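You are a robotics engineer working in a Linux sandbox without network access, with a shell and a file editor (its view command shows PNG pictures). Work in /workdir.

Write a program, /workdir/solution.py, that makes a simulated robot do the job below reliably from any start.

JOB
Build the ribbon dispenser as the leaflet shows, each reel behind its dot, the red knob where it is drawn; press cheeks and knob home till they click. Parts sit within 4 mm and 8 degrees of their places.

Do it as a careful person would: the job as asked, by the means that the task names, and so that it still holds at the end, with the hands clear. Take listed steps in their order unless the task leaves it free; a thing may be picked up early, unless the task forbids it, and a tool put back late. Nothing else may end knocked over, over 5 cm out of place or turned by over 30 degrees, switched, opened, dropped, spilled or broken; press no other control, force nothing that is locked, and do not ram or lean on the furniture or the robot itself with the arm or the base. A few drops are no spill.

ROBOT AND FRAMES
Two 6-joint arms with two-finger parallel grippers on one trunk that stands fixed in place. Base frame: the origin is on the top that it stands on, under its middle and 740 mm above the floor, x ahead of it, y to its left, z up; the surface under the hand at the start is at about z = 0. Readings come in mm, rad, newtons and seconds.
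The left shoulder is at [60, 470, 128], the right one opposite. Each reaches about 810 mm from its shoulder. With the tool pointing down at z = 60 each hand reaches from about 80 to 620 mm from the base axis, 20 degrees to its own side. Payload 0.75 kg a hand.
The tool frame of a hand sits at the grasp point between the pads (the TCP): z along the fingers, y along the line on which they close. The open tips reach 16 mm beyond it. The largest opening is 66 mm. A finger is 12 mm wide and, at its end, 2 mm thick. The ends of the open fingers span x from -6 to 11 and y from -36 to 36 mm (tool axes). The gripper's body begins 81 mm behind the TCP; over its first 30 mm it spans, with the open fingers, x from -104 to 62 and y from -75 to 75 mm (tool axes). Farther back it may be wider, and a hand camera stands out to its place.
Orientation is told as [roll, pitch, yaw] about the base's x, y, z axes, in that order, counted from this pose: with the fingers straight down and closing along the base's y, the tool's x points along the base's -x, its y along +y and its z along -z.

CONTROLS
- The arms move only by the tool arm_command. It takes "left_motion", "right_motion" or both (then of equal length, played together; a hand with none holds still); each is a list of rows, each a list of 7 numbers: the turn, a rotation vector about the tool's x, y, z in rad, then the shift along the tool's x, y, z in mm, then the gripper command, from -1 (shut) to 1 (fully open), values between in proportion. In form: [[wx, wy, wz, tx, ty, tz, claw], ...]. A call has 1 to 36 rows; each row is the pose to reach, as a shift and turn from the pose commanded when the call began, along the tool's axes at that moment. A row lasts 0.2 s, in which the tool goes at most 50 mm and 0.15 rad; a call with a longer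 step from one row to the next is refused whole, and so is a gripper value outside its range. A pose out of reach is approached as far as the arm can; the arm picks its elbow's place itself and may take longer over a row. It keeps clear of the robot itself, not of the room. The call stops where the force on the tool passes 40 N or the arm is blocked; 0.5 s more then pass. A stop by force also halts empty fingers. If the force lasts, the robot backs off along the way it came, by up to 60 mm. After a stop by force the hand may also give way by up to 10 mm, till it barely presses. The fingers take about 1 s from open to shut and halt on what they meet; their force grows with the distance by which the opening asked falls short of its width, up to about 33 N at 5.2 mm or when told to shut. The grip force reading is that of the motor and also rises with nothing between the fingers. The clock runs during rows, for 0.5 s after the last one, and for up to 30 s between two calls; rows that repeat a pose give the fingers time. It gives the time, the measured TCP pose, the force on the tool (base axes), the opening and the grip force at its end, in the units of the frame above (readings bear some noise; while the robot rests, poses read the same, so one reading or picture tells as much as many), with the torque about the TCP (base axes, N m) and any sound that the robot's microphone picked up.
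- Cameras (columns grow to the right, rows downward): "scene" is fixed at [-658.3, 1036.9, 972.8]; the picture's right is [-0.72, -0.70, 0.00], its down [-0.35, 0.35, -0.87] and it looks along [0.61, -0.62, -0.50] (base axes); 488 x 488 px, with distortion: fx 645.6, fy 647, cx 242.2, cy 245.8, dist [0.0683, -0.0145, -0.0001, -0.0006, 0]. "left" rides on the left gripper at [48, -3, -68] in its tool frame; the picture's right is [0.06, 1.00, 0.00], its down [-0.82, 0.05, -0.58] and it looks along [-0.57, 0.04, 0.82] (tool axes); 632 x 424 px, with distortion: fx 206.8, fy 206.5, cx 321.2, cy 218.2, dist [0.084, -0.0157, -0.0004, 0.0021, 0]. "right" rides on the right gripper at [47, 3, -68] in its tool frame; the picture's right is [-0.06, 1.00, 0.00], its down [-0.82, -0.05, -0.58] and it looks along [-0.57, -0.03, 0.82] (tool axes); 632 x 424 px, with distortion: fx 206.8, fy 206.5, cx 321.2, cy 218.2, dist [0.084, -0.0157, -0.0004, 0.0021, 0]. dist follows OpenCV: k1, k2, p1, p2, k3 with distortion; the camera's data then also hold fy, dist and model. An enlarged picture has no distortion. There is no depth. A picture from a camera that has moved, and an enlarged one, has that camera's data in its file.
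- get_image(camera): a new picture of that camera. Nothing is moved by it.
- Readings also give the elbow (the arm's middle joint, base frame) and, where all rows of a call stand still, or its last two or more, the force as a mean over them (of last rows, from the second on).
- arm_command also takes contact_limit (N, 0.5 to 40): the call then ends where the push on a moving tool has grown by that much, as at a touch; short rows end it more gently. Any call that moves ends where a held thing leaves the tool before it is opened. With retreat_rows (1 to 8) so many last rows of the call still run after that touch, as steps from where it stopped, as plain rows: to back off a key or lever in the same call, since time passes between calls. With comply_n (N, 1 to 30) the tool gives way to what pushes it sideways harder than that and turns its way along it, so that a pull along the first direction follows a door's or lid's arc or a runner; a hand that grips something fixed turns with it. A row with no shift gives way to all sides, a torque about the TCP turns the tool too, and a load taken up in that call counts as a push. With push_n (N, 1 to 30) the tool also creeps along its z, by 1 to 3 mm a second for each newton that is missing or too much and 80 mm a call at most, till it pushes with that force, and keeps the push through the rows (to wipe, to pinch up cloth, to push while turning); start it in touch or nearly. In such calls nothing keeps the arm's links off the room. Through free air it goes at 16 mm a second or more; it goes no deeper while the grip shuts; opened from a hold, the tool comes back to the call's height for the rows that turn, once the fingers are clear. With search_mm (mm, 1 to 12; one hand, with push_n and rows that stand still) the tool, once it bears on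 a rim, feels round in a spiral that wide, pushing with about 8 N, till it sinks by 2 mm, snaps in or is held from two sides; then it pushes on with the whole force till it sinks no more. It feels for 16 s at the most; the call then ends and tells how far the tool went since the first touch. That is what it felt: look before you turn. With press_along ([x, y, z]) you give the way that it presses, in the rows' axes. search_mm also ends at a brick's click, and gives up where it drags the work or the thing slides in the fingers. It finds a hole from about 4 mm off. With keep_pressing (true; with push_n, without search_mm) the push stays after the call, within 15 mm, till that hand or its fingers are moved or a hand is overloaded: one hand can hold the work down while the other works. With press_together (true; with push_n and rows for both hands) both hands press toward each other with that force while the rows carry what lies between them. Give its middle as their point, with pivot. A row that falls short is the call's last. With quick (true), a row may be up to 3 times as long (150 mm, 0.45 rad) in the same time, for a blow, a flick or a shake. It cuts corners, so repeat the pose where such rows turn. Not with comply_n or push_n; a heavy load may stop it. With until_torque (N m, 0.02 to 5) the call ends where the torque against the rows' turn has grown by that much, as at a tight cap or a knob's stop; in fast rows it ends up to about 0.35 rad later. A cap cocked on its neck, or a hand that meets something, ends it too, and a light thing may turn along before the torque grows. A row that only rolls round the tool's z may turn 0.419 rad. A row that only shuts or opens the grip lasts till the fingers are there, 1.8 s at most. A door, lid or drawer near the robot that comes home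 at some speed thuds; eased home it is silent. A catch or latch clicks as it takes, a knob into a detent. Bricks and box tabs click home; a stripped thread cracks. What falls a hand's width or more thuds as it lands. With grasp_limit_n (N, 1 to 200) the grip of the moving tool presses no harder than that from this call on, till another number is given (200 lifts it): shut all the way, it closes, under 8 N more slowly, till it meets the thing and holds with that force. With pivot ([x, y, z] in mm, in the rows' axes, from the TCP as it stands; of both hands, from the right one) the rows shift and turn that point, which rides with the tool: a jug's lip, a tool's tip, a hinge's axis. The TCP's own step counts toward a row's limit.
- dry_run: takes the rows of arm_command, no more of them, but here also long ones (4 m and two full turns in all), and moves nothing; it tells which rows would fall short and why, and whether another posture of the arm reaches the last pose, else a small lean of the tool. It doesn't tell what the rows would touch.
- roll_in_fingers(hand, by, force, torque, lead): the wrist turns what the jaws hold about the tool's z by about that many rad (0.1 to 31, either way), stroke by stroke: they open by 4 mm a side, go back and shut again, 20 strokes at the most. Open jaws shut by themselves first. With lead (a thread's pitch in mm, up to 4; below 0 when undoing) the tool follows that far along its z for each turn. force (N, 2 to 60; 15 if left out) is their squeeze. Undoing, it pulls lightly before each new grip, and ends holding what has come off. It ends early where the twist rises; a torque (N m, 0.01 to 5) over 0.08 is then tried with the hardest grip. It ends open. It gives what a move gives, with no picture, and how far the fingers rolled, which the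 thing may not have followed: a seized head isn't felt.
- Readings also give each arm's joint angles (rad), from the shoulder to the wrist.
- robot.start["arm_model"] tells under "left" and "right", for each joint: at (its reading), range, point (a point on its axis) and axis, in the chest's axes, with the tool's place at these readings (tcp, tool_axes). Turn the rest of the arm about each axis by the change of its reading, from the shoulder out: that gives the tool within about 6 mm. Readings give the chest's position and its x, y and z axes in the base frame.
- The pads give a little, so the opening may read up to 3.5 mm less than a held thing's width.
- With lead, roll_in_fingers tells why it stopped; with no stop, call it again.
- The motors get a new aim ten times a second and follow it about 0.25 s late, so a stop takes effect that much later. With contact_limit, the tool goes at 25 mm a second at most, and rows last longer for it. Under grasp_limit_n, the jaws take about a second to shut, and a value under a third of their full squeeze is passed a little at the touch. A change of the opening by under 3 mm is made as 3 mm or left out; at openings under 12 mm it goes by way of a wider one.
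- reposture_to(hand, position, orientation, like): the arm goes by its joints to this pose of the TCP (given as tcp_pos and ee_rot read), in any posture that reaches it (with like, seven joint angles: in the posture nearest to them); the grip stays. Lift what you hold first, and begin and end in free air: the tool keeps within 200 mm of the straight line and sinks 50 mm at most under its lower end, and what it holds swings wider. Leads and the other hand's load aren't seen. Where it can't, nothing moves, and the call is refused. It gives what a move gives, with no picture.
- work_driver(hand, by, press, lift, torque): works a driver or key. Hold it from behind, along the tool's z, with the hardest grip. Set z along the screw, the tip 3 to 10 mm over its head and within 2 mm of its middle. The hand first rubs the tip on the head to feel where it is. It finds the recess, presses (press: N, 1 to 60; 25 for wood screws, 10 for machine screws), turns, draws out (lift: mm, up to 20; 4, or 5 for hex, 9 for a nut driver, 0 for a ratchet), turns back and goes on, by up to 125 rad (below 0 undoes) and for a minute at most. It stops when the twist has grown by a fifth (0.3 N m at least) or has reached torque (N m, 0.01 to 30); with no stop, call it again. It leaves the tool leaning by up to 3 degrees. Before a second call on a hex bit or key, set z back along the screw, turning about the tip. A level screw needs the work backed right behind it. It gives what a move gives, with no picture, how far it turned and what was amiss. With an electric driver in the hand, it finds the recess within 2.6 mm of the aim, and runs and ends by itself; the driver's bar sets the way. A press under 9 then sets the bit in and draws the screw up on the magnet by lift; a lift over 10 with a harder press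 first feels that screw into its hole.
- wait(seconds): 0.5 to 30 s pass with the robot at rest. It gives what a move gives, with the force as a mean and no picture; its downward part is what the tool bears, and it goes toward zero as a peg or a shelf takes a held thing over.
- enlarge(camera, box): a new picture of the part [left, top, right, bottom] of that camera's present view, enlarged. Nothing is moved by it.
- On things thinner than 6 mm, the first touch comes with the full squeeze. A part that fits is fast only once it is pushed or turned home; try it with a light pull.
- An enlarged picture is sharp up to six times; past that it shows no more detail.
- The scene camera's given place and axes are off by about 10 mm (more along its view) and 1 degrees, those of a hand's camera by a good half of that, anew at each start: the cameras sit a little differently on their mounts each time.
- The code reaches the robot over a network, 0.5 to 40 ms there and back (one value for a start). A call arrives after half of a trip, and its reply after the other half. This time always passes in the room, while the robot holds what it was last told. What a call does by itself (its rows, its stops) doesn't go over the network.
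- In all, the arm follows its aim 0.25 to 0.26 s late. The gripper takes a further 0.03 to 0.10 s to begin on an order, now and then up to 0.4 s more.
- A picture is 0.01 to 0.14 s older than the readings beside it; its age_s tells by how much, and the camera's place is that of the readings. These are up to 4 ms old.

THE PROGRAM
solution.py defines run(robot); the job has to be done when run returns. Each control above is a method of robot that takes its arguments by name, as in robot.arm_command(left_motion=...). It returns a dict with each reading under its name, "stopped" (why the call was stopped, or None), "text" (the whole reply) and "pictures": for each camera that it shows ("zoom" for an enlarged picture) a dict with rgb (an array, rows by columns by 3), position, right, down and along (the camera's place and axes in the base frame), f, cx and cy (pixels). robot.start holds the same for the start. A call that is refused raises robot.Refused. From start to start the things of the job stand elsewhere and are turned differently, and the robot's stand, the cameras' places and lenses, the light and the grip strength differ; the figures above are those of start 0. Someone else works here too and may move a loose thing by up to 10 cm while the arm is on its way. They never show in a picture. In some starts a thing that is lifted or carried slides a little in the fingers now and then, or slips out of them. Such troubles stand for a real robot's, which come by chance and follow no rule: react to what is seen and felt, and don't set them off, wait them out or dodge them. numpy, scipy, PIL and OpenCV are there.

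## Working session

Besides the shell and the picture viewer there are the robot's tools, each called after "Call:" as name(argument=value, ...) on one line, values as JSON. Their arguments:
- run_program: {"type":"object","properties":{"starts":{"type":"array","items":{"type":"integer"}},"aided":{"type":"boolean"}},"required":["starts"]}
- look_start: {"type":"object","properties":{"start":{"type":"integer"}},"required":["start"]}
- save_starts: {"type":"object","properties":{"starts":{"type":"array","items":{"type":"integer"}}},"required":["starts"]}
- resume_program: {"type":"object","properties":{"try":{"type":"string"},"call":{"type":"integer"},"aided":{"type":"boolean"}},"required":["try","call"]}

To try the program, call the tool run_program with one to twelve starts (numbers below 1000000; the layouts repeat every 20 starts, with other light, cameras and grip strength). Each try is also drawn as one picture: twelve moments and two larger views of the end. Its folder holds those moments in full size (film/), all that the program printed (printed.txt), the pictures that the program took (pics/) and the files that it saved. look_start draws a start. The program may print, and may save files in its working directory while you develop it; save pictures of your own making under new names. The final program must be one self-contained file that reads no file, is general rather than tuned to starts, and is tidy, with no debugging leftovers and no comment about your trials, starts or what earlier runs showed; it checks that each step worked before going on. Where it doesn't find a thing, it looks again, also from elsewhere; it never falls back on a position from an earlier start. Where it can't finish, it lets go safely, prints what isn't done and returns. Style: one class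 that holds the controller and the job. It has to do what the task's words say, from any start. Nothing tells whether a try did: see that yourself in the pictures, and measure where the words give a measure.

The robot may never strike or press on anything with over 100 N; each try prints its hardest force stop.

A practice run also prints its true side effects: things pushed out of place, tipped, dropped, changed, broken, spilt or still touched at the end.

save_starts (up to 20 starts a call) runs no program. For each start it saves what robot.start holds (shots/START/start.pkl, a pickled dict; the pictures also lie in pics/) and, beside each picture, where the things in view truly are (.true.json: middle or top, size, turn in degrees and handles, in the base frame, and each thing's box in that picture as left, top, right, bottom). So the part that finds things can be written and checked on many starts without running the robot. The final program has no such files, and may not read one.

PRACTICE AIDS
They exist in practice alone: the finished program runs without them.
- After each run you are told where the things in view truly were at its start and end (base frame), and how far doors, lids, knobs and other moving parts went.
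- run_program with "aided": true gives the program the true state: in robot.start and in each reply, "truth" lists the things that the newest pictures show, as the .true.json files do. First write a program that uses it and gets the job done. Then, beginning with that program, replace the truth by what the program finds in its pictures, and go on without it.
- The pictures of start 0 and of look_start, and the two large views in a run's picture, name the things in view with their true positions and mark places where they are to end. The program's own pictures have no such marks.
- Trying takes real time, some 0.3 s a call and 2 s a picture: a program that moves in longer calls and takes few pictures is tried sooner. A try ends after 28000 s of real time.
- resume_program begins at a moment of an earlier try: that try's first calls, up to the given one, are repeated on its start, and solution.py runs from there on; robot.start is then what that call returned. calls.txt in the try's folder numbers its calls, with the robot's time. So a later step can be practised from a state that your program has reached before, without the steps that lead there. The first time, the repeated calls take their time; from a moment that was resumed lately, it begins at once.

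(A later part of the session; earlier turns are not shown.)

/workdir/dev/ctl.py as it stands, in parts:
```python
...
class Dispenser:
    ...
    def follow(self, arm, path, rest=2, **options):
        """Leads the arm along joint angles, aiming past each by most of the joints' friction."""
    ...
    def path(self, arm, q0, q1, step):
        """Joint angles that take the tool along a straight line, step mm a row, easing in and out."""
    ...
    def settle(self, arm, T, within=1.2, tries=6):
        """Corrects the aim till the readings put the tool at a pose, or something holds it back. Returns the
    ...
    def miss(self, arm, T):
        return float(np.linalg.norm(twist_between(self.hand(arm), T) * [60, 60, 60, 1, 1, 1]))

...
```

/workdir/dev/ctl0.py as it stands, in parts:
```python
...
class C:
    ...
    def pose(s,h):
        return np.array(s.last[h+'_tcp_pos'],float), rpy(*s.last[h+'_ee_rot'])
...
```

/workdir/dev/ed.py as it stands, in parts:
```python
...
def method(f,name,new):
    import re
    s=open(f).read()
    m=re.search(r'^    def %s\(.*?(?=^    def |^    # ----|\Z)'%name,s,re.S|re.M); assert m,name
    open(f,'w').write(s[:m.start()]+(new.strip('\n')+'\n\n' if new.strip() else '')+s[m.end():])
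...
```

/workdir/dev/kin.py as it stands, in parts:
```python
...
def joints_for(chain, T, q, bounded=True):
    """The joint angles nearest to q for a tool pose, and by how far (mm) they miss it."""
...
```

Call:
run_program(starts=[92,120,121,86])

```text
start 92: the program ran to its end; ended at 532 s after 310 calls; force stops 0; side effects: none; picture: runs/050_start92/film.png
truly, at the start (base frame, mm): dispenser base middle [224.0, 39.0, 14.0], turned -86.0 degrees; satin reel middle [421.0, -218.0, 36.0], turned -180.0 degrees; satin reel middle [421.0, -106.0, 36.0], turned -180.0 degrees; satin reel middle [421.0, -274.0, 36.0], turned -180.0 degrees; satin reel middle [421.0, -162.0, 36.0], turned -180.0 degrees; dispenser rod middle [388.0, 140.0, 27.0], turned 0.0 degrees; end cheek middle [467.0, 119.0, 39.0], turned -90.0 degrees; end cheek middle [468.0, 44.0, 39.0], turned -90.0 degrees; rod knob middle [466.0, 240.0, 19.0], turned -56.0 degrees; reel rack middle [420.0, -190.0, 8.0], turned -90.0 degrees; parts board middle [434.0, 139.0, 14.0], turned -90.0 degrees; dispenser leaflet middle [630.0, -39.0, 133.0], turned -89.0 degrees; teal t-shirt middle [330.0, 523.0, 36.0], its own corners (two of the hem, then the upper outer ends) [[335.0, 444.0, 5.0], [327.0, 516.0, 5.0], [429.0, 572.0, 5.0], [254.0, 468.0, 5.0]], the middle of its top edge [353.0, 607.0, 9.0], 20% lying open; washing tub middle [340.0, 520.0, 35.0], turned 0.0 degrees
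truly, at the end (base frame, mm): dispenser base middle [247.0, -25.0, 14.0], turned -91.0 degrees; satin reel middle [251.0, 38.0, 48.0], turned -1.0 degrees; satin reel middle [250.0, -5.0, 48.0], turned 179.0 degrees; satin reel middle [249.0, -46.0, 48.0], turned 179.0 degrees; satin reel middle [250.0, -89.0, 48.0], turned 179.0 degrees; dispenser rod middle [388.0, 140.0, 27.0], turned 1.0 degrees; end cheek middle [252.0, 77.0, 39.0], turned -91.0 degrees; end cheek middle [249.0, -127.0, 39.0], turned -91.0 degrees; rod knob middle [466.0, 241.0, 19.0], turned -55.0 degrees; reel rack middle [420.0, -190.0, 8.0], turned -90.0 degrees; teal t-shirt middle [330.0, 523.0, 36.0], its own corners (two of the hem, then the upper outer ends) [[335.0, 444.0, 5.0], [327.0, 516.0, 5.0], [429.0, 572.0, 5.0], [254.0, 468.0, 5.0]], the middle of its top edge [353.0, 607.0, 9.0], 20% lying open; washing tub middle [340.0, 520.0, 35.0], turned 0.0 degrees; parts board middle [434.0, 140.0, 14.0], turned -89.0 degrees; dispenser leaflet middle [630.0, -39.0, 133.0], turned -89.0 degrees
stopped before the rod

start 120: the program ran to its end; ended at 572 s after 346 calls; force stops 0; side effects: none; picture: runs/050_start120/film.png
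truly, at the start (base frame, mm): dispenser base middle [252.0, -36.0, 14.0], turned -88.0 degrees; satin reel middle [421.0, -168.0, 36.0], turned 180.0 degrees; satin reel middle [421.0, -56.0, 36.0], turned 180.0 degrees; satin reel middle [421.0, -224.0, 36.0], turned 180.0 degrees; satin reel middle [421.0, -112.0, 36.0], turned 180.0 degrees; dispenser rod middle [395.0, 183.0, 27.0], turned 0.0 degrees; end cheek middle [474.0, 161.0, 39.0], turned -90.0 degrees; end cheek middle [474.0, 86.0, 39.0], turned -90.0 degrees; rod knob middle [483.0, 316.0, 19.0], turned 104.0 degrees; reel rack middle [420.0, -140.0, 8.0], turned -90.0 degrees; parts board middle [441.0, 182.0, 14.0], turned -90.0 degrees; dispenser leaflet middle [635.0, -18.0, 133.0], turned -90.0 degrees
truly, at the end (base frame, mm): dispenser base middle [239.0, 6.0, 14.0], turned -89.0 degrees; satin reel middle [240.0, 69.0, 48.0], turned 1.0 degrees; satin reel middle [241.0, 26.0, 48.0], turned -179.0 degrees; satin reel middle [242.0, -14.0, 48.0], turned -179.0 degrees; satin reel middle [244.0, -57.0, 48.0], turned -178.0 degrees; dispenser rod middle [395.0, 183.0, 27.0], turned 0.0 degrees; end cheek middle [240.0, 108.0, 39.0], turned -88.0 degrees; end cheek middle [245.0, -96.0, 39.0], turned -88.0 degrees; rod knob middle [483.0, 316.0, 19.0], turned 104.0 degrees; reel rack middle [420.0, -140.0, 8.0], turned -90.0 degrees; teal t-shirt middle [331.0, 573.0, 36.0], its own corners (two of the hem, then the upper outer ends) [[335.0, 494.0, 5.0], [327.0, 566.0, 5.0], [429.0, 622.0, 5.0], [254.0, 518.0, 5.0]], the middle of its top edge [354.0, 657.0, 9.0], 20% lying open; washing tub middle [340.0, 570.0, 35.0], turned 0.0 degrees; parts board middle [441.0, 182.0, 14.0], turned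 -90.0 degrees; dispenser leaflet middle [635.0, -18.0, 133.0], turned -90.0 degrees
stopped before the rod

start 121: the program ran to its end; ended at 622 s after 358 calls; force stops 0; side effects: none; picture: runs/050_start121/film.png
truly, at the start (base frame, mm): dispenser base middle [228.0, -83.0, 14.0], turned 68.0 degrees; satin reel middle [421.0, -218.0, 36.0], turned -180.0 degrees; satin reel middle [421.0, -106.0, 36.0], turned -180.0 degrees; satin reel middle [421.0, -274.0, 36.0], turned -180.0 degrees; satin reel middle [421.0, -162.0, 36.0], turned -180.0 degrees; dispenser rod middle [379.0, 138.0, 27.0], turned -2.0 degrees; end cheek middle [457.0, 114.0, 39.0], turned -92.0 degrees; end cheek middle [454.0, 39.0, 39.0], turned -92.0 degrees; rod knob middle [466.0, 157.0, 19.0], turned 0.0 degrees; reel rack middle [420.0, -190.0, 8.0], turned -90.0 degrees; parts board middle [425.0, 135.0, 14.0], turned -92.0 degrees; dispenser leaflet middle [626.0, -26.0, 133.0], turned -92.0 degrees; teal t-shirt middle [330.0, 523.0, 36.0], its own corners (two of the hem, then the upper outer ends) [[335.0, 444.0, 5.0], [327.0, 516.0, 5.0], [429.0, 572.0, 5.0], [254.0, 468.0, 5.0]], the middle of its top edge [353.0, 607.0, 9.0], 20% lying open; washing tub middle [340.0, 520.0, 35.0], turned 0.0 degrees
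truly, at the end (base frame, mm): dispenser base middle [237.0, -32.0, 14.0], turned -92.0 degrees; satin reel middle [242.0, 31.0, 48.0], turned -2.0 degrees; satin reel middle [243.0, -12.0, 48.0], turned 178.0 degrees; satin reel middle [239.0, -54.0, 48.0], turned 178.0 degrees; satin reel middle [238.0, -95.0, 48.0], turned 178.0 degrees; dispenser rod middle [379.0, 139.0, 27.0], turned -2.0 degrees; end cheek middle [245.0, 70.0, 39.0], turned 88.0 degrees; end cheek middle [237.0, -134.0, 39.0], turned -92.0 degrees; rod knob middle [465.0, 158.0, 19.0], turned 0.0 degrees; reel rack middle [420.0, -190.0, 8.0], turned -90.0 degrees; teal t-shirt middle [330.0, 523.0, 36.0], its own corners (two of the hem, then the upper outer ends) [[335.0, 444.0, 5.0], [327.0, 516.0, 5.0], [429.0, 572.0, 5.0], [254.0, 468.0, 5.0]], the middle of its top edge [353.0, 607.0, 9.0], 20% lying open; washing tub middle [340.0, 520.0, 35.0], turned 0.0 degrees; parts board middle [424.0, 136.0, 14.0], turned -92.0 degrees; dispenser leaflet middle [626.0, -26.0, 133.0], turned -92.0 degrees
stopped before the rod

start 86: the program ran to its end; ended at 627 s after 350 calls; force stops 0; side effects: none; picture: runs/050_start86/film.png
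truly, at the start (base frame, mm): dispenser base middle [218.0, -69.0, 14.0], turned -102.0 degrees; satin reel middle [421.0, -318.0, 36.0], turned -180.0 degrees; satin reel middle [421.0, -206.0, 36.0], turned -180.0 degrees; satin reel middle [421.0, -374.0, 36.0], turned -180.0 degrees; satin reel middle [421.0, -262.0, 36.0], turned -180.0 degrees; dispenser rod middle [377.0, 35.0, 27.0], turned 4.0 degrees; end cheek middle [457.0, 19.0, 39.0], turned -86.0 degrees; end cheek middle [462.0, -56.0, 39.0], turned -86.0 degrees; rod knob middle [463.0, 176.0, 19.0], turned -169.0 degrees; parts board middle [422.0, 37.0, 14.0], turned -86.0 degrees; reel rack middle [420.0, -290.0, 8.0], turned -90.0 degrees; dispenser leaflet middle [622.0, -143.0, 133.0], turned -88.0 degrees; teal t-shirt middle [330.0, 423.0, 36.0], its own corners (two of the hem, then the upper outer ends) [[335.0, 344.0, 5.0], [327.0, 416.0, 5.0], [429.0, 472.0, 5.0], [254.0, 368.0, 5.0]], the middle of its top edge [354.0, 507.0, 9.0], 20% lying open; washing tub middle [340.0, 420.0, 35.0], turned 0.0 degrees
truly, at the end (base frame, mm): dispenser base middle [242.0, -92.0, 14.0], turned -89.0 degrees; satin reel middle [245.0, -30.0, 48.0], turned -179.0 degrees; satin reel middle [244.0, -72.0, 48.0], turned -179.0 degrees; satin reel middle [245.0, -112.0, 48.0], turned -179.0 degrees; satin reel middle [245.0, -155.0, 48.0], turned -180.0 degrees; dispenser rod middle [377.0, 35.0, 27.0], turned 4.0 degrees; end cheek middle [243.0, 10.0, 39.0], turned -89.0 degrees; end cheek middle [247.0, -194.0, 39.0], turned -89.0 degrees; rod knob middle [463.0, 176.0, 19.0], turned -169.0 degrees; teal t-shirt middle [330.0, 423.0, 36.0], its own corners (two of the hem, then the upper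 outer ends) [[335.0, 344.0, 5.0], [327.0, 416.0, 5.0], [429.0, 472.0, 5.0], [254.0, 368.0, 5.0]], the middle of its top edge [354.0, 507.0, 9.0], 20% lying open; washing tub middle [340.0, 420.0, 35.0], turned 0.0 degrees; reel rack middle [420.0, -290.0, 8.0], turned -90.0 degrees; parts board middle [422.0, 37.0, 14.0], turned -86.0 degrees; dispenser leaflet middle [622.0, -143.0, 133.0], turned -88.0 degrees
Setback: the fingers do not get round the purple cheek.
stopped before the rod
```

```bash
cd /workdir/runs; for s in 92 120 121 86; do echo == $s; awk '/fit_reel/{p=1} p' 050_start$s/out.txt | grep -h 'SETBACK\|after\|felt\|eased\|heard\|seat ' | cut -c1-150; done; grep -B28 -A30 SETBACK 050_start86/out.txt | grep -v '   fit' | cut -c1-220
```

```text
== 92
[182] after [ 0.53  0.47  0.08 -3.24  2.28  8.39] [-0.5  0.   9. ]
[192] felt [ 0.73  0.04 -1.47  0.45  0.02  0.57] [-2.5 -6.8 11.5]
[194] eased [-0.14 -0.16  0.03  0.06  0.12  0.66] [-1.3 -3.2  4.5]
[198] seat pink reel 0.94 0.94 [-0.    0.01  0.    0.39 -0.75  0.58]
[221] after [ 0.17  0.67  0.22 -3.68  0.74  8.66] [-0.7 -1.6 10.5]
[235] felt [ 0.29  2.58  0.18  2.03 -0.91  1.04] [ 0.4 -0.6  1.8]
[237] eased [-0.18  0.21  0.05  0.8   0.13  0.84] [-1.2 -2.8  0. ]
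[241] seat yellow reel 0.96 0.96 [ 0.    0.08 -0.02  0.66 -0.83  0.64]
[262] after [ 0.23  0.98  0.15 -4.42  0.09  8.33] [-1.4 -2.1  6.4]
[270] felt [ 0.12  1.92 -0.03  2.08 -0.94  0.57] [ 0.6 -1.   2.5]
[272] eased [-0.   -0.01 -0.15  0.56 -1.01  0.94] [-1.5 -1.4 -0.8]
[276] seat teal reel 0.94 0.94 [ 0.    0.04 -0.18  0.51 -1.14  0.79]
[295] after [ 0.06  0.66  0.11 -2.6  -0.83  8.36] [-1.5 -3.4 11.6]
[304] felt [ 0.23  0.36  0.86  1.03 -0.51 -0.11] [-1.  -1.7  9.8]
[306] eased [ 0.13  0.1  -0.04  1.21 -0.85  1.17] [-0.1  0.1 -1. ]
[310] seat purple reel 0.96 0.96 [-0.    0.08  0.02  1.24  0.61  0.86]
== 120
[206] after [ 0.23  0.74  0.05 -3.88  0.14  7.95] [-1.3 -3.3  1.1]
[220] felt [ 1.4   1.66 -0.34  1.49  0.65  0.94] [-0.3 -0.2 11.5]
[222] eased [ 0.3   0.09 -0.1   0.32  1.38  4.25] [-0.4  0.4 -1.1]
[226] seat pink reel 0.92 0.92 [ 0.01  0.05 -0.14 -0.51 -0.56  0.3 ]
[245] after [ 0.43  0.93  0.28 -4.49  1.48  8.46] [ 0.4 -1.5 10. ]
[255] felt [ 0.1   2.6   0.08  2.04 -1.2   1.04] [0.6 0.5 2.2]
[257] eased [-0.15 -0.11  0.13  1.15  0.38  0.81] [-0.4 -0.2 -0.3]
[261] seat yellow reel 0.94 0.94 [-0.    0.08  0.05  1.01 -0.99  1.05]
[285] after [ 0.43  1.01 -0.05 -4.72  1.4   7.96] [ 0.1 -1.4  8.3]
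[299] felt [ 0.31  2.21  0.03  2.13 -1.    0.65] [-0.4 -1.1  2.8]
[301] eased [ 0.2   0.01 -0.3  -0.33  1.54  0.86] [-0.5 -0.6 -0.8]
[305] seat teal reel 0.96 0.96 [-0.    0.03 -0.12 -1.13 -0.65  0.74]
[328] after [ 0.08  0.53  0.56 -2.59 -0.17  8.23] [-2.3 -3.3 11.9]
[340] felt [ 0.43  0.43  0.71  1.08 -0.57  0.02] [ 0.3 -0.7 10.8]
[342] eased [-0.02  0.17  0.05  0.39 -1.11  1.26] [-0.9 -1.8 -0.6]
[346] seat purple reel 0.94 0.94 [-0.   -0.01  0.01  0.51 -0.28  0.7 ]
== 121
[220] after [ 0.13  0.86  0.   -3.57  0.17  8.65] [-0.2 -0.3  8.5]
[230] felt [ 1.44  0.97 -2.02 -0.02 -3.32  2.61] [8.5 2.9 7.6]
[232] eased [-0.16  0.22 -0.26  0.37 -1.19  0.46] [0.4 0.3 7.7]
[236] seat pink reel 0.95 0.95 [ 0.02  0.23  0.25 -0.67 -1.44  1.2 ]
[258] after [ 0.14  0.39 -0.03 -2.66 -0.1   8.9 ] [ 0.1 -2.   9.7]
[270] felt [ 0.62  0.62  0.08  0.25 -0.98  0.69] [ 0.8 -3.5  9.7]
[272] eased [-0.04  0.1   0.17  0.76 -2.27  4.25] [-0.5 -1.5 -1.1]
[276] seat yellow reel 0.95 0.95 [ 0.    0.1  -0.04  0.52  1.12  0.74]
[300] after [ 0.27  0.65 -0.04 -4.46  0.68  8.54] [-0.9 -2.8  9.6]
[311] felt [ 0.47  2.04 -0.05  1.9  -0.93  1.03] [1.  0.9 1.5]
[313] eased [ 0.   -0.02 -0.22  0.7   0.62  1.09] [ 0.  -0.5 -1.2]
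[317] seat teal reel 0.97 0.97 [-0.    0.12 -0.12  0.51 -0.87  0.93]
[340] after [-0.05  0.73 -0.01 -4.53 -1.15  8.57] [-1.4 -2.6 12.4]
[352] felt [ 0.39  0.76  0.75  1.03 -0.51 -0.05] [1.  0.2 9.5]
[354] eased [-0.04  0.04 -0.25 -0.46  0.83  0.33] [0.5 0.5 0.5]
[358] seat purple reel 0.96 0.96 [-0.    0.1  -0.26 -0.27 -0.64  0.51]
== 86
[198] after [ 0.43  1.05 -0.28 -5.35  1.49  9.14] [-1.6 -3.   7.5]
[212] felt [ 1.07  1.22 -0.57  1.06 -1.34  1.03] [1.9 1.8 7.2]
[214] eased [ 0.08 -0.03  0.04  0.76 -0.77  1.26] [-1.2 -1.3 -1.2]
[218] seat pink reel 0.97 0.97 [-0.    0.02 -0.01  0.92  0.82  0.95]
[242] after [ 0.27  0.68 -0.14 -4.34  1.01  8.74] [-0.7 -1.6 11. ]
[253] felt [0.36 0.74 0.18 0.73 0.   0.71] [-1.1 -2.9 10.7]
[255] eased [-0.2  -0.02  0.1   0.95 -1.02  2.78] [-1.  -2.1 -0.5]
[259] seat yellow reel 0.95 0.95 [-0.   -0.23  0.23  1.11 -1.08  0.87]
[282] after [ 0.29  0.56  0.13 -2.89  1.42  8.45] [-1.  -5.  13.9]
[295] felt [ 0.64 -0.89  0.07  2.56 -0.88  7.19] [ 0.4  0.  10.1]
[305] felt [ 0.68  2.6   0.05  2.01 -0.64  0.25] [ 5.4 10.1  6.9]
[307] eased [-0.12 -0.01  0.22  1.16 -0.63  0.98] [-0.8  0.  -1.1]
[311] seat teal reel 0.96 0.96 [ 0.   -0.12  0.1  -1.08 -0.61  0.32]
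[335] after [ 0.42  0.72  0.09 -3.41  0.92  7.87] [-0.6 -4.2 14.3]
[344] felt [ 0.89  0.6   0.54  0.58 -0.2  -0.29] [ 1.1 -1.8  9.9]
[346] eased [ 0.05  0.03 -0.3  -0.58 -0.39  1.01] [-0.2 -0.6 -0.1]
[350] seat purple reel 0.96 0.96 [ 0.   -0.03 -0.58  0.09 -0.54  0.35]
[102] seat pink cheek 0.93 0.93 [ 0.64  0.13 -0.25  0.55  0.16  0.67]
[104] < settle left 7.51 [ 0.63  0.3  -0.1  -1.79  0.52 -7.23]
[106] thumb left 5 [-0.03 -0.47  0.27  1.99  0.52  1.97] [ 0.1 -0.2 14.8]
[107]    >> arm_command {} None heard: snap
[107] thumb left 10 [-0.31 -0.18  0.27  0.66 -0.35  0.98] [-0.4  2.8 17. ]
[110] < sight_base left True (239.1,-89.9,-0.0) z[ 0. -0.  1.] yaw -88.8 rest 4 misfit 0.2 off [ 0.21 -0.    0.06 -1.53  1.23  1.73]
[111] seat pink cheek 0.93 0.93 [ 0.51  0.32  0.1   0.59  0.12 -0.69]
[111] STATE ['purple cheek']
[111] > fit_cheek purple cheek
[111] > survey 
[111] > fetch purple cheek
[111] > route purple cheek
[111] > survey 
[111] plan purple cheek True 0.22 right 50 (461.7,-55.8,42.6) z[-0.03  0.21 -0.98] yaw -86.4 (244.8,-189.7,45.5) z[-0.01  0.21 -0.98] yaw -88.8
[111] > take purple cheek 
[114] resight 0.94 [ 0.36 -0.61 -0.06 -2.39  5.11  3.13] False
[114] < resight right purple cheek (459.0,-52.8,8.2) z[ 0.   -0.01  1.  ] yaw 93.7
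[116] < settle right 5.09 [-0.05  0.36  0.05 -0.51 -0.18 -5.04]
[117] resight 0.97 [-0.02 -0.08  0.09 -0.02 -0.    0.34] False
[117] < resight right purple cheek (459.0,-52.8,8.6) z[ 0.   -0.01  1.  ] yaw 93.8
[119] < settle right 5.75 [-0.03  0.55 -0.   -1.48  1.64 -5.28]
[119]   !! take purple cheek  the fingers do not get round the purple cheek
[119]   !! fetch purple cheek the fingers do not get round the purple cheek
[119]   !! fit_cheek purple cheek the fingers do not get round the purple cheek
[119] SETBACK the fingers do not get round the purple cheek
[119] > recover 
[120] < open_to right (66.0,) -> 65.6 grip 0.0
[121] > find_base 
[123] < sight_base right True (239.3,-90.4,0.2) z[0. 0. 1.] yaw -88.8 rest 5 misfit 0.4 off [ 0.43 -0.07 -0.08 -0.8   0.55  1.76]
[126] < sight_base left True (239.2,-90.2,0.4) z[0. 0. 1.] yaw -88.8 rest 5 misfit 0.9 off [ 0.21 -0.05  0.11 -1.53  1.21  1.71]
[127] seat pink cheek 0.82 0.82 [ 0.49 -1.88 -0.22  2.08  0.3  -0.65]
[127] STATE ['purple cheek']
[127] > fit_cheek purple cheek
[127] > survey 
[129] > spot right
[131] spot purple cheek False 0.95 148 (459.4,-52.3,4.2) z[0.01 0.02 1.  ] yaw 93.4
[131] > fetch purple cheek
[131] > route purple cheek
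[131] > survey 
[131] plan purple cheek True 1.04 right 50 (459.8,-52.0,42.2) z[-0.05  0.63 -0.78] yaw -87.2 (245.0,-192.4,46.4) z[-0.01  0.64 -0.77] yaw -88.8
[131] > take purple cheek 
[133] resight 0.93 [ 0.52 -0.53 -0.26 -0.41 -0.1   4.68] False
[133] < resight right purple cheek (459.0,-52.4,8.9) z[0.   0.01 1.  ] yaw 93.1
[136] < settle right 0.85 [ 0.1   0.09  0.21 -0.67  0.   -0.45]
```

```bash
cd /workdir/dev; python3 - <<'E'
from ed import *
method('ctl.py','settle','''    def settle(self, arm, T, within=1.2, tries=6):
        """Corrects the aim till the readings put the tool at a pose. Corrections that hardly help are made
        against an obstacle, and are not kept. Returns the miss that is left."""
        goal, bias, misses = joints_for(arm.true, T, arm.q)[0], arm.bias, []
        for _ in range(tries):
            if np.abs(arm.goal - goal).max() < 1e-3:
                arm.bias = np.clip(arm.bias + 0.6 * np.clip(goal - arm.q, -0.015, 0.015), -0.04, 0.04)
                misses.append(self.miss(arm, T))
            if self.miss(arm, T) < within or not self.follow(arm, self.path(arm, arm.q, goal, 10.0)):
                break
            if len(misses) > 2 and self.miss(arm, T) > max(5.0, misses[-3] - 2):
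                break
        if misses and self.miss(arm, T) > max(5.0, 0.75 * misses[0]):
            arm.bias = bias
        return self.miss(arm, T)
''')
E
mkdir -p bak7; cp geom.py kin.py fit.py shapes.py find.py grips.py ctl.py job.py bak7/; python3 final.py; cp ../solution.py bak7/final_d.py; wc ../solution.py; diff bak6/final_c.py ../solution.py; python3 -m pyflakes ../solution.py
```

```text
unused def run
unused def __init__
2141 lines; longest 125 over 125: 0 []
  2140  13580 107256 ../solution.py
597a598
> RIBBON = np.array([(26 * np.cos(a), 26 * np.sin(a), z) for a in np.arange(48) * np.pi / 24 for z in range(-6, 7, 3)])
609,610c610,611
< TINTS = {'pink': (347, 390, 14, 40, 100), 'yellow': (70, 112, 36, 45, 100), 'teal': (170, 245, 8, 22, 100),
<          'purple': (280, 347, 14, 12, 100), 'red': (5, 41, 36, 12, 75), 'beech': (64, 100, 14, 38, 100),
---
> TINTS = {'pink': (351, 390, 14, 40, 100), 'yellow': (70, 112, 36, 45, 100), 'teal': (170, 245, 8, 22, 100),
>          'purple': (280, 351, 14, 12, 100), 'red': (5, 41, 36, 12, 75), 'beech': (64, 100, 14, 38, 100),
682,691c683,697
< def tint_share(view, thing, tint, others):
<     """The share of the thing's visible middle that has its tint."""
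<     points = thing.form.edges[:, :3]
<     core = thing.form.middle + (points - thing.form.middle) * (0.8 if thing.form is not ROD else [0.5, 0.5, 0.95])
<     if thing.form is ROD:
<         core = np.vstack([core, np.linspace(0, ROD_LENGTH - 5, 60)[:, None] * EZ])
<     core = apply(world(thing), core)
<     uv = project(view, core)
<     keep = inside(view, uv) & ~hidden(core, eye_of(view), others)
<     return float(tinted(colours_at(view.lab, uv[keep]), tint).mean()) if keep.sum() > 8 else 0.0
---
> def shown_colours(view, thing, points, others):
>     """The colours at those of some points of a thing that are in sight."""
>     points = apply(world(thing), points)
>     uv = project(view, points)
>     return colours_at(view.lab, uv)[inside(view, uv) & ~hidden(points, eye_of(view), others)]
> 
> 
> def core_points(form):
>     """Points a little inside a shape's edges."""
>     core = form.middle + (form.edges[:, :3] - form.middle) * (0.8 if form is not ROD else [0.5, 0.5, 0.95])
>     return np.vstack([core, np.linspace(0, ROD_LENGTH - 5, 60)[:, None] * EZ]) if form is ROD else core
> 
> 
> def tint_share(colours, tint):
>     return float(tinted(colours, tint).mean()) if len(colours) > 8 else 0.0
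766c772,773
<     counts the colour too. A rod that is not in the hand has to show its head."""
---
>     counts the colour too. A rod that is not in the hand has to show its head. A reel is told from the others
>     by its ribbon, or by its pale faces if no ribbon shows."""
775,777c782,789
<     share = tint_share(views[0], thing, part.tint, others)
<     mistaken = part.form is REEL and any(tint_share(views[0], thing, tint, others) > share for tint in COLOURS)
<     thing.likeness = 0.0 if mistaken else thing.merit * min(1.0, 0.3 + 1.4 * share)
---
>     colours, thing.other_ribbon = shown_colours(views[0], thing, core_points(part.form), others), False
>     share = tint_share(colours, part.tint)
>     if part.form is REEL:
>         ribbon = shown_colours(views[0], thing, RIBBON, others + [thing])
>         shares = {tint: tint_share(ribbon if len(ribbon) > 15 else colours, tint) for tint in COLOURS}
>         thing.other_ribbon = len(ribbon) > 15 and max(shares.values()) > shares[part.tint] + 0.5
>         share = max(share, shares[part.tint]) * (shares[part.tint] == max(shares.values()))
>     thing.likeness = thing.merit * min(1.0, 0.3 + 1.4 * share)
1085,1086c1097,1099
<         """Corrects the aim till the readings put the tool at a pose. Returns the miss that is left."""
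<         goal, bias = joints_for(arm.true, T, arm.q)[0], arm.bias
---
>         """Corrects the aim till the readings put the tool at a pose. Corrections that hardly help are made
>         against an obstacle, and are not kept. Returns the miss that is left."""
>         goal, bias, misses = joints_for(arm.true, T, arm.q)[0], arm.bias, []
1090c1103,1104
<             if self.miss(arm, T) < within:
---
>                 misses.append(self.miss(arm, T))
>             if self.miss(arm, T) < within or not self.follow(arm, self.path(arm, arm.q, goal, 10.0)):
1092,1093c1106,1108
<             self.follow(arm, self.path(arm, arm.q, goal, 10.0))
<         if self.miss(arm, T) > 5:
---
>             if len(misses) > 2 and self.miss(arm, T) > max(5.0, misses[-3] - 2):
>                 break
>         if misses and self.miss(arm, T) > max(5.0, 0.75 * misses[0]):
1330c1345
<             if self.off_station() < 15:
---
>             if self.off_station() < (30 if self.cheeks[0].placed else 15):
1344,1345c1359
<             if self.grip_base(arm, hold):
<                 self.slide_base(arm, hold, end)
---
>             stuck = self.grip_base(arm, hold) and not self.slide_base(arm, hold, end)
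1347a1362,1363
>             if stuck:
>                 break
1358,1359d1373
<         self.move(arm, self.base @ hold.T, step=8)
<         self.settle(arm, self.base @ hold.T, 1.0, 3)
1360a1375,1376
>         if not self.move(arm, self.base @ hold.T, step=8) or self.settle(arm, self.base @ hold.T, 1.0, 3) > 6:
>             raise Setback('the fingers do not get round the rails of the base')
1366c1382
<         what the camera shows to be missing."""
---
>         what the camera shows to be missing. Returns whether nothing has stopped it."""
1383a1400
>         return went
1477c1494,1495
<             best = max(best, thing, key=lambda t: t.merit)
---
>             if not thing.other_ribbon:
>                 best = max(best, thing, key=lambda t: t.merit)
1654c1672,1673
<         self.settle(arm, self.holding(arm, T), within)
---
>         if self.settle(arm, self.holding(arm, T), within) > 8:
>             raise Setback('something is in the way of the %s' % arm.held.part.name)
1742a1762
>         before = self.base
1746a1767,1768
>         if apart(before, self.base) > 20:
>             raise Setback('the base has been moved')
1803c1825,1826
<         self.bring(arm, shifted(seat, 14 * EZ), 1.5)
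---
>         aim = shifted(seat, -0.8 * arm.side * EX)         # a sinking hand drifts away from its shoulder
>         self.bring(arm, shifted(aim, 14 * EZ), 1.5)
1805,1807c1828,1833
<         self.creep(arm, self.holding(arm, shifted(seat, 10 * EZ)))
<         self.move(arm, self.holding(arm, shifted(seat, -1.5 * EZ)), step=4)
<         if self.held_at(arm)[2, 3] - seat[2, 3] > 4.5:
---
>         self.creep(arm, self.holding(arm, shifted(aim, 10 * EZ)))
>         self.move(arm, self.holding(arm, shifted(aim, -1.5 * EZ)), step=4)
>         height = self.held_at(arm)[2, 3] - seat[2, 3]
>         if height > 12:
>             raise Setback('something is in the way of the %s' % part.name)
>         if height > 4.5:
1814a1841
>             self.move(arm, self.holding(arm, seat), step=4)   # a hand that still leaned aside would tip the reel
2038a2066
>             arm.bias = np.clip(arm.bias, -0.01, 0.01)     # more may have been learnt against an obstacle
python3.13: No module named pyflakes
```

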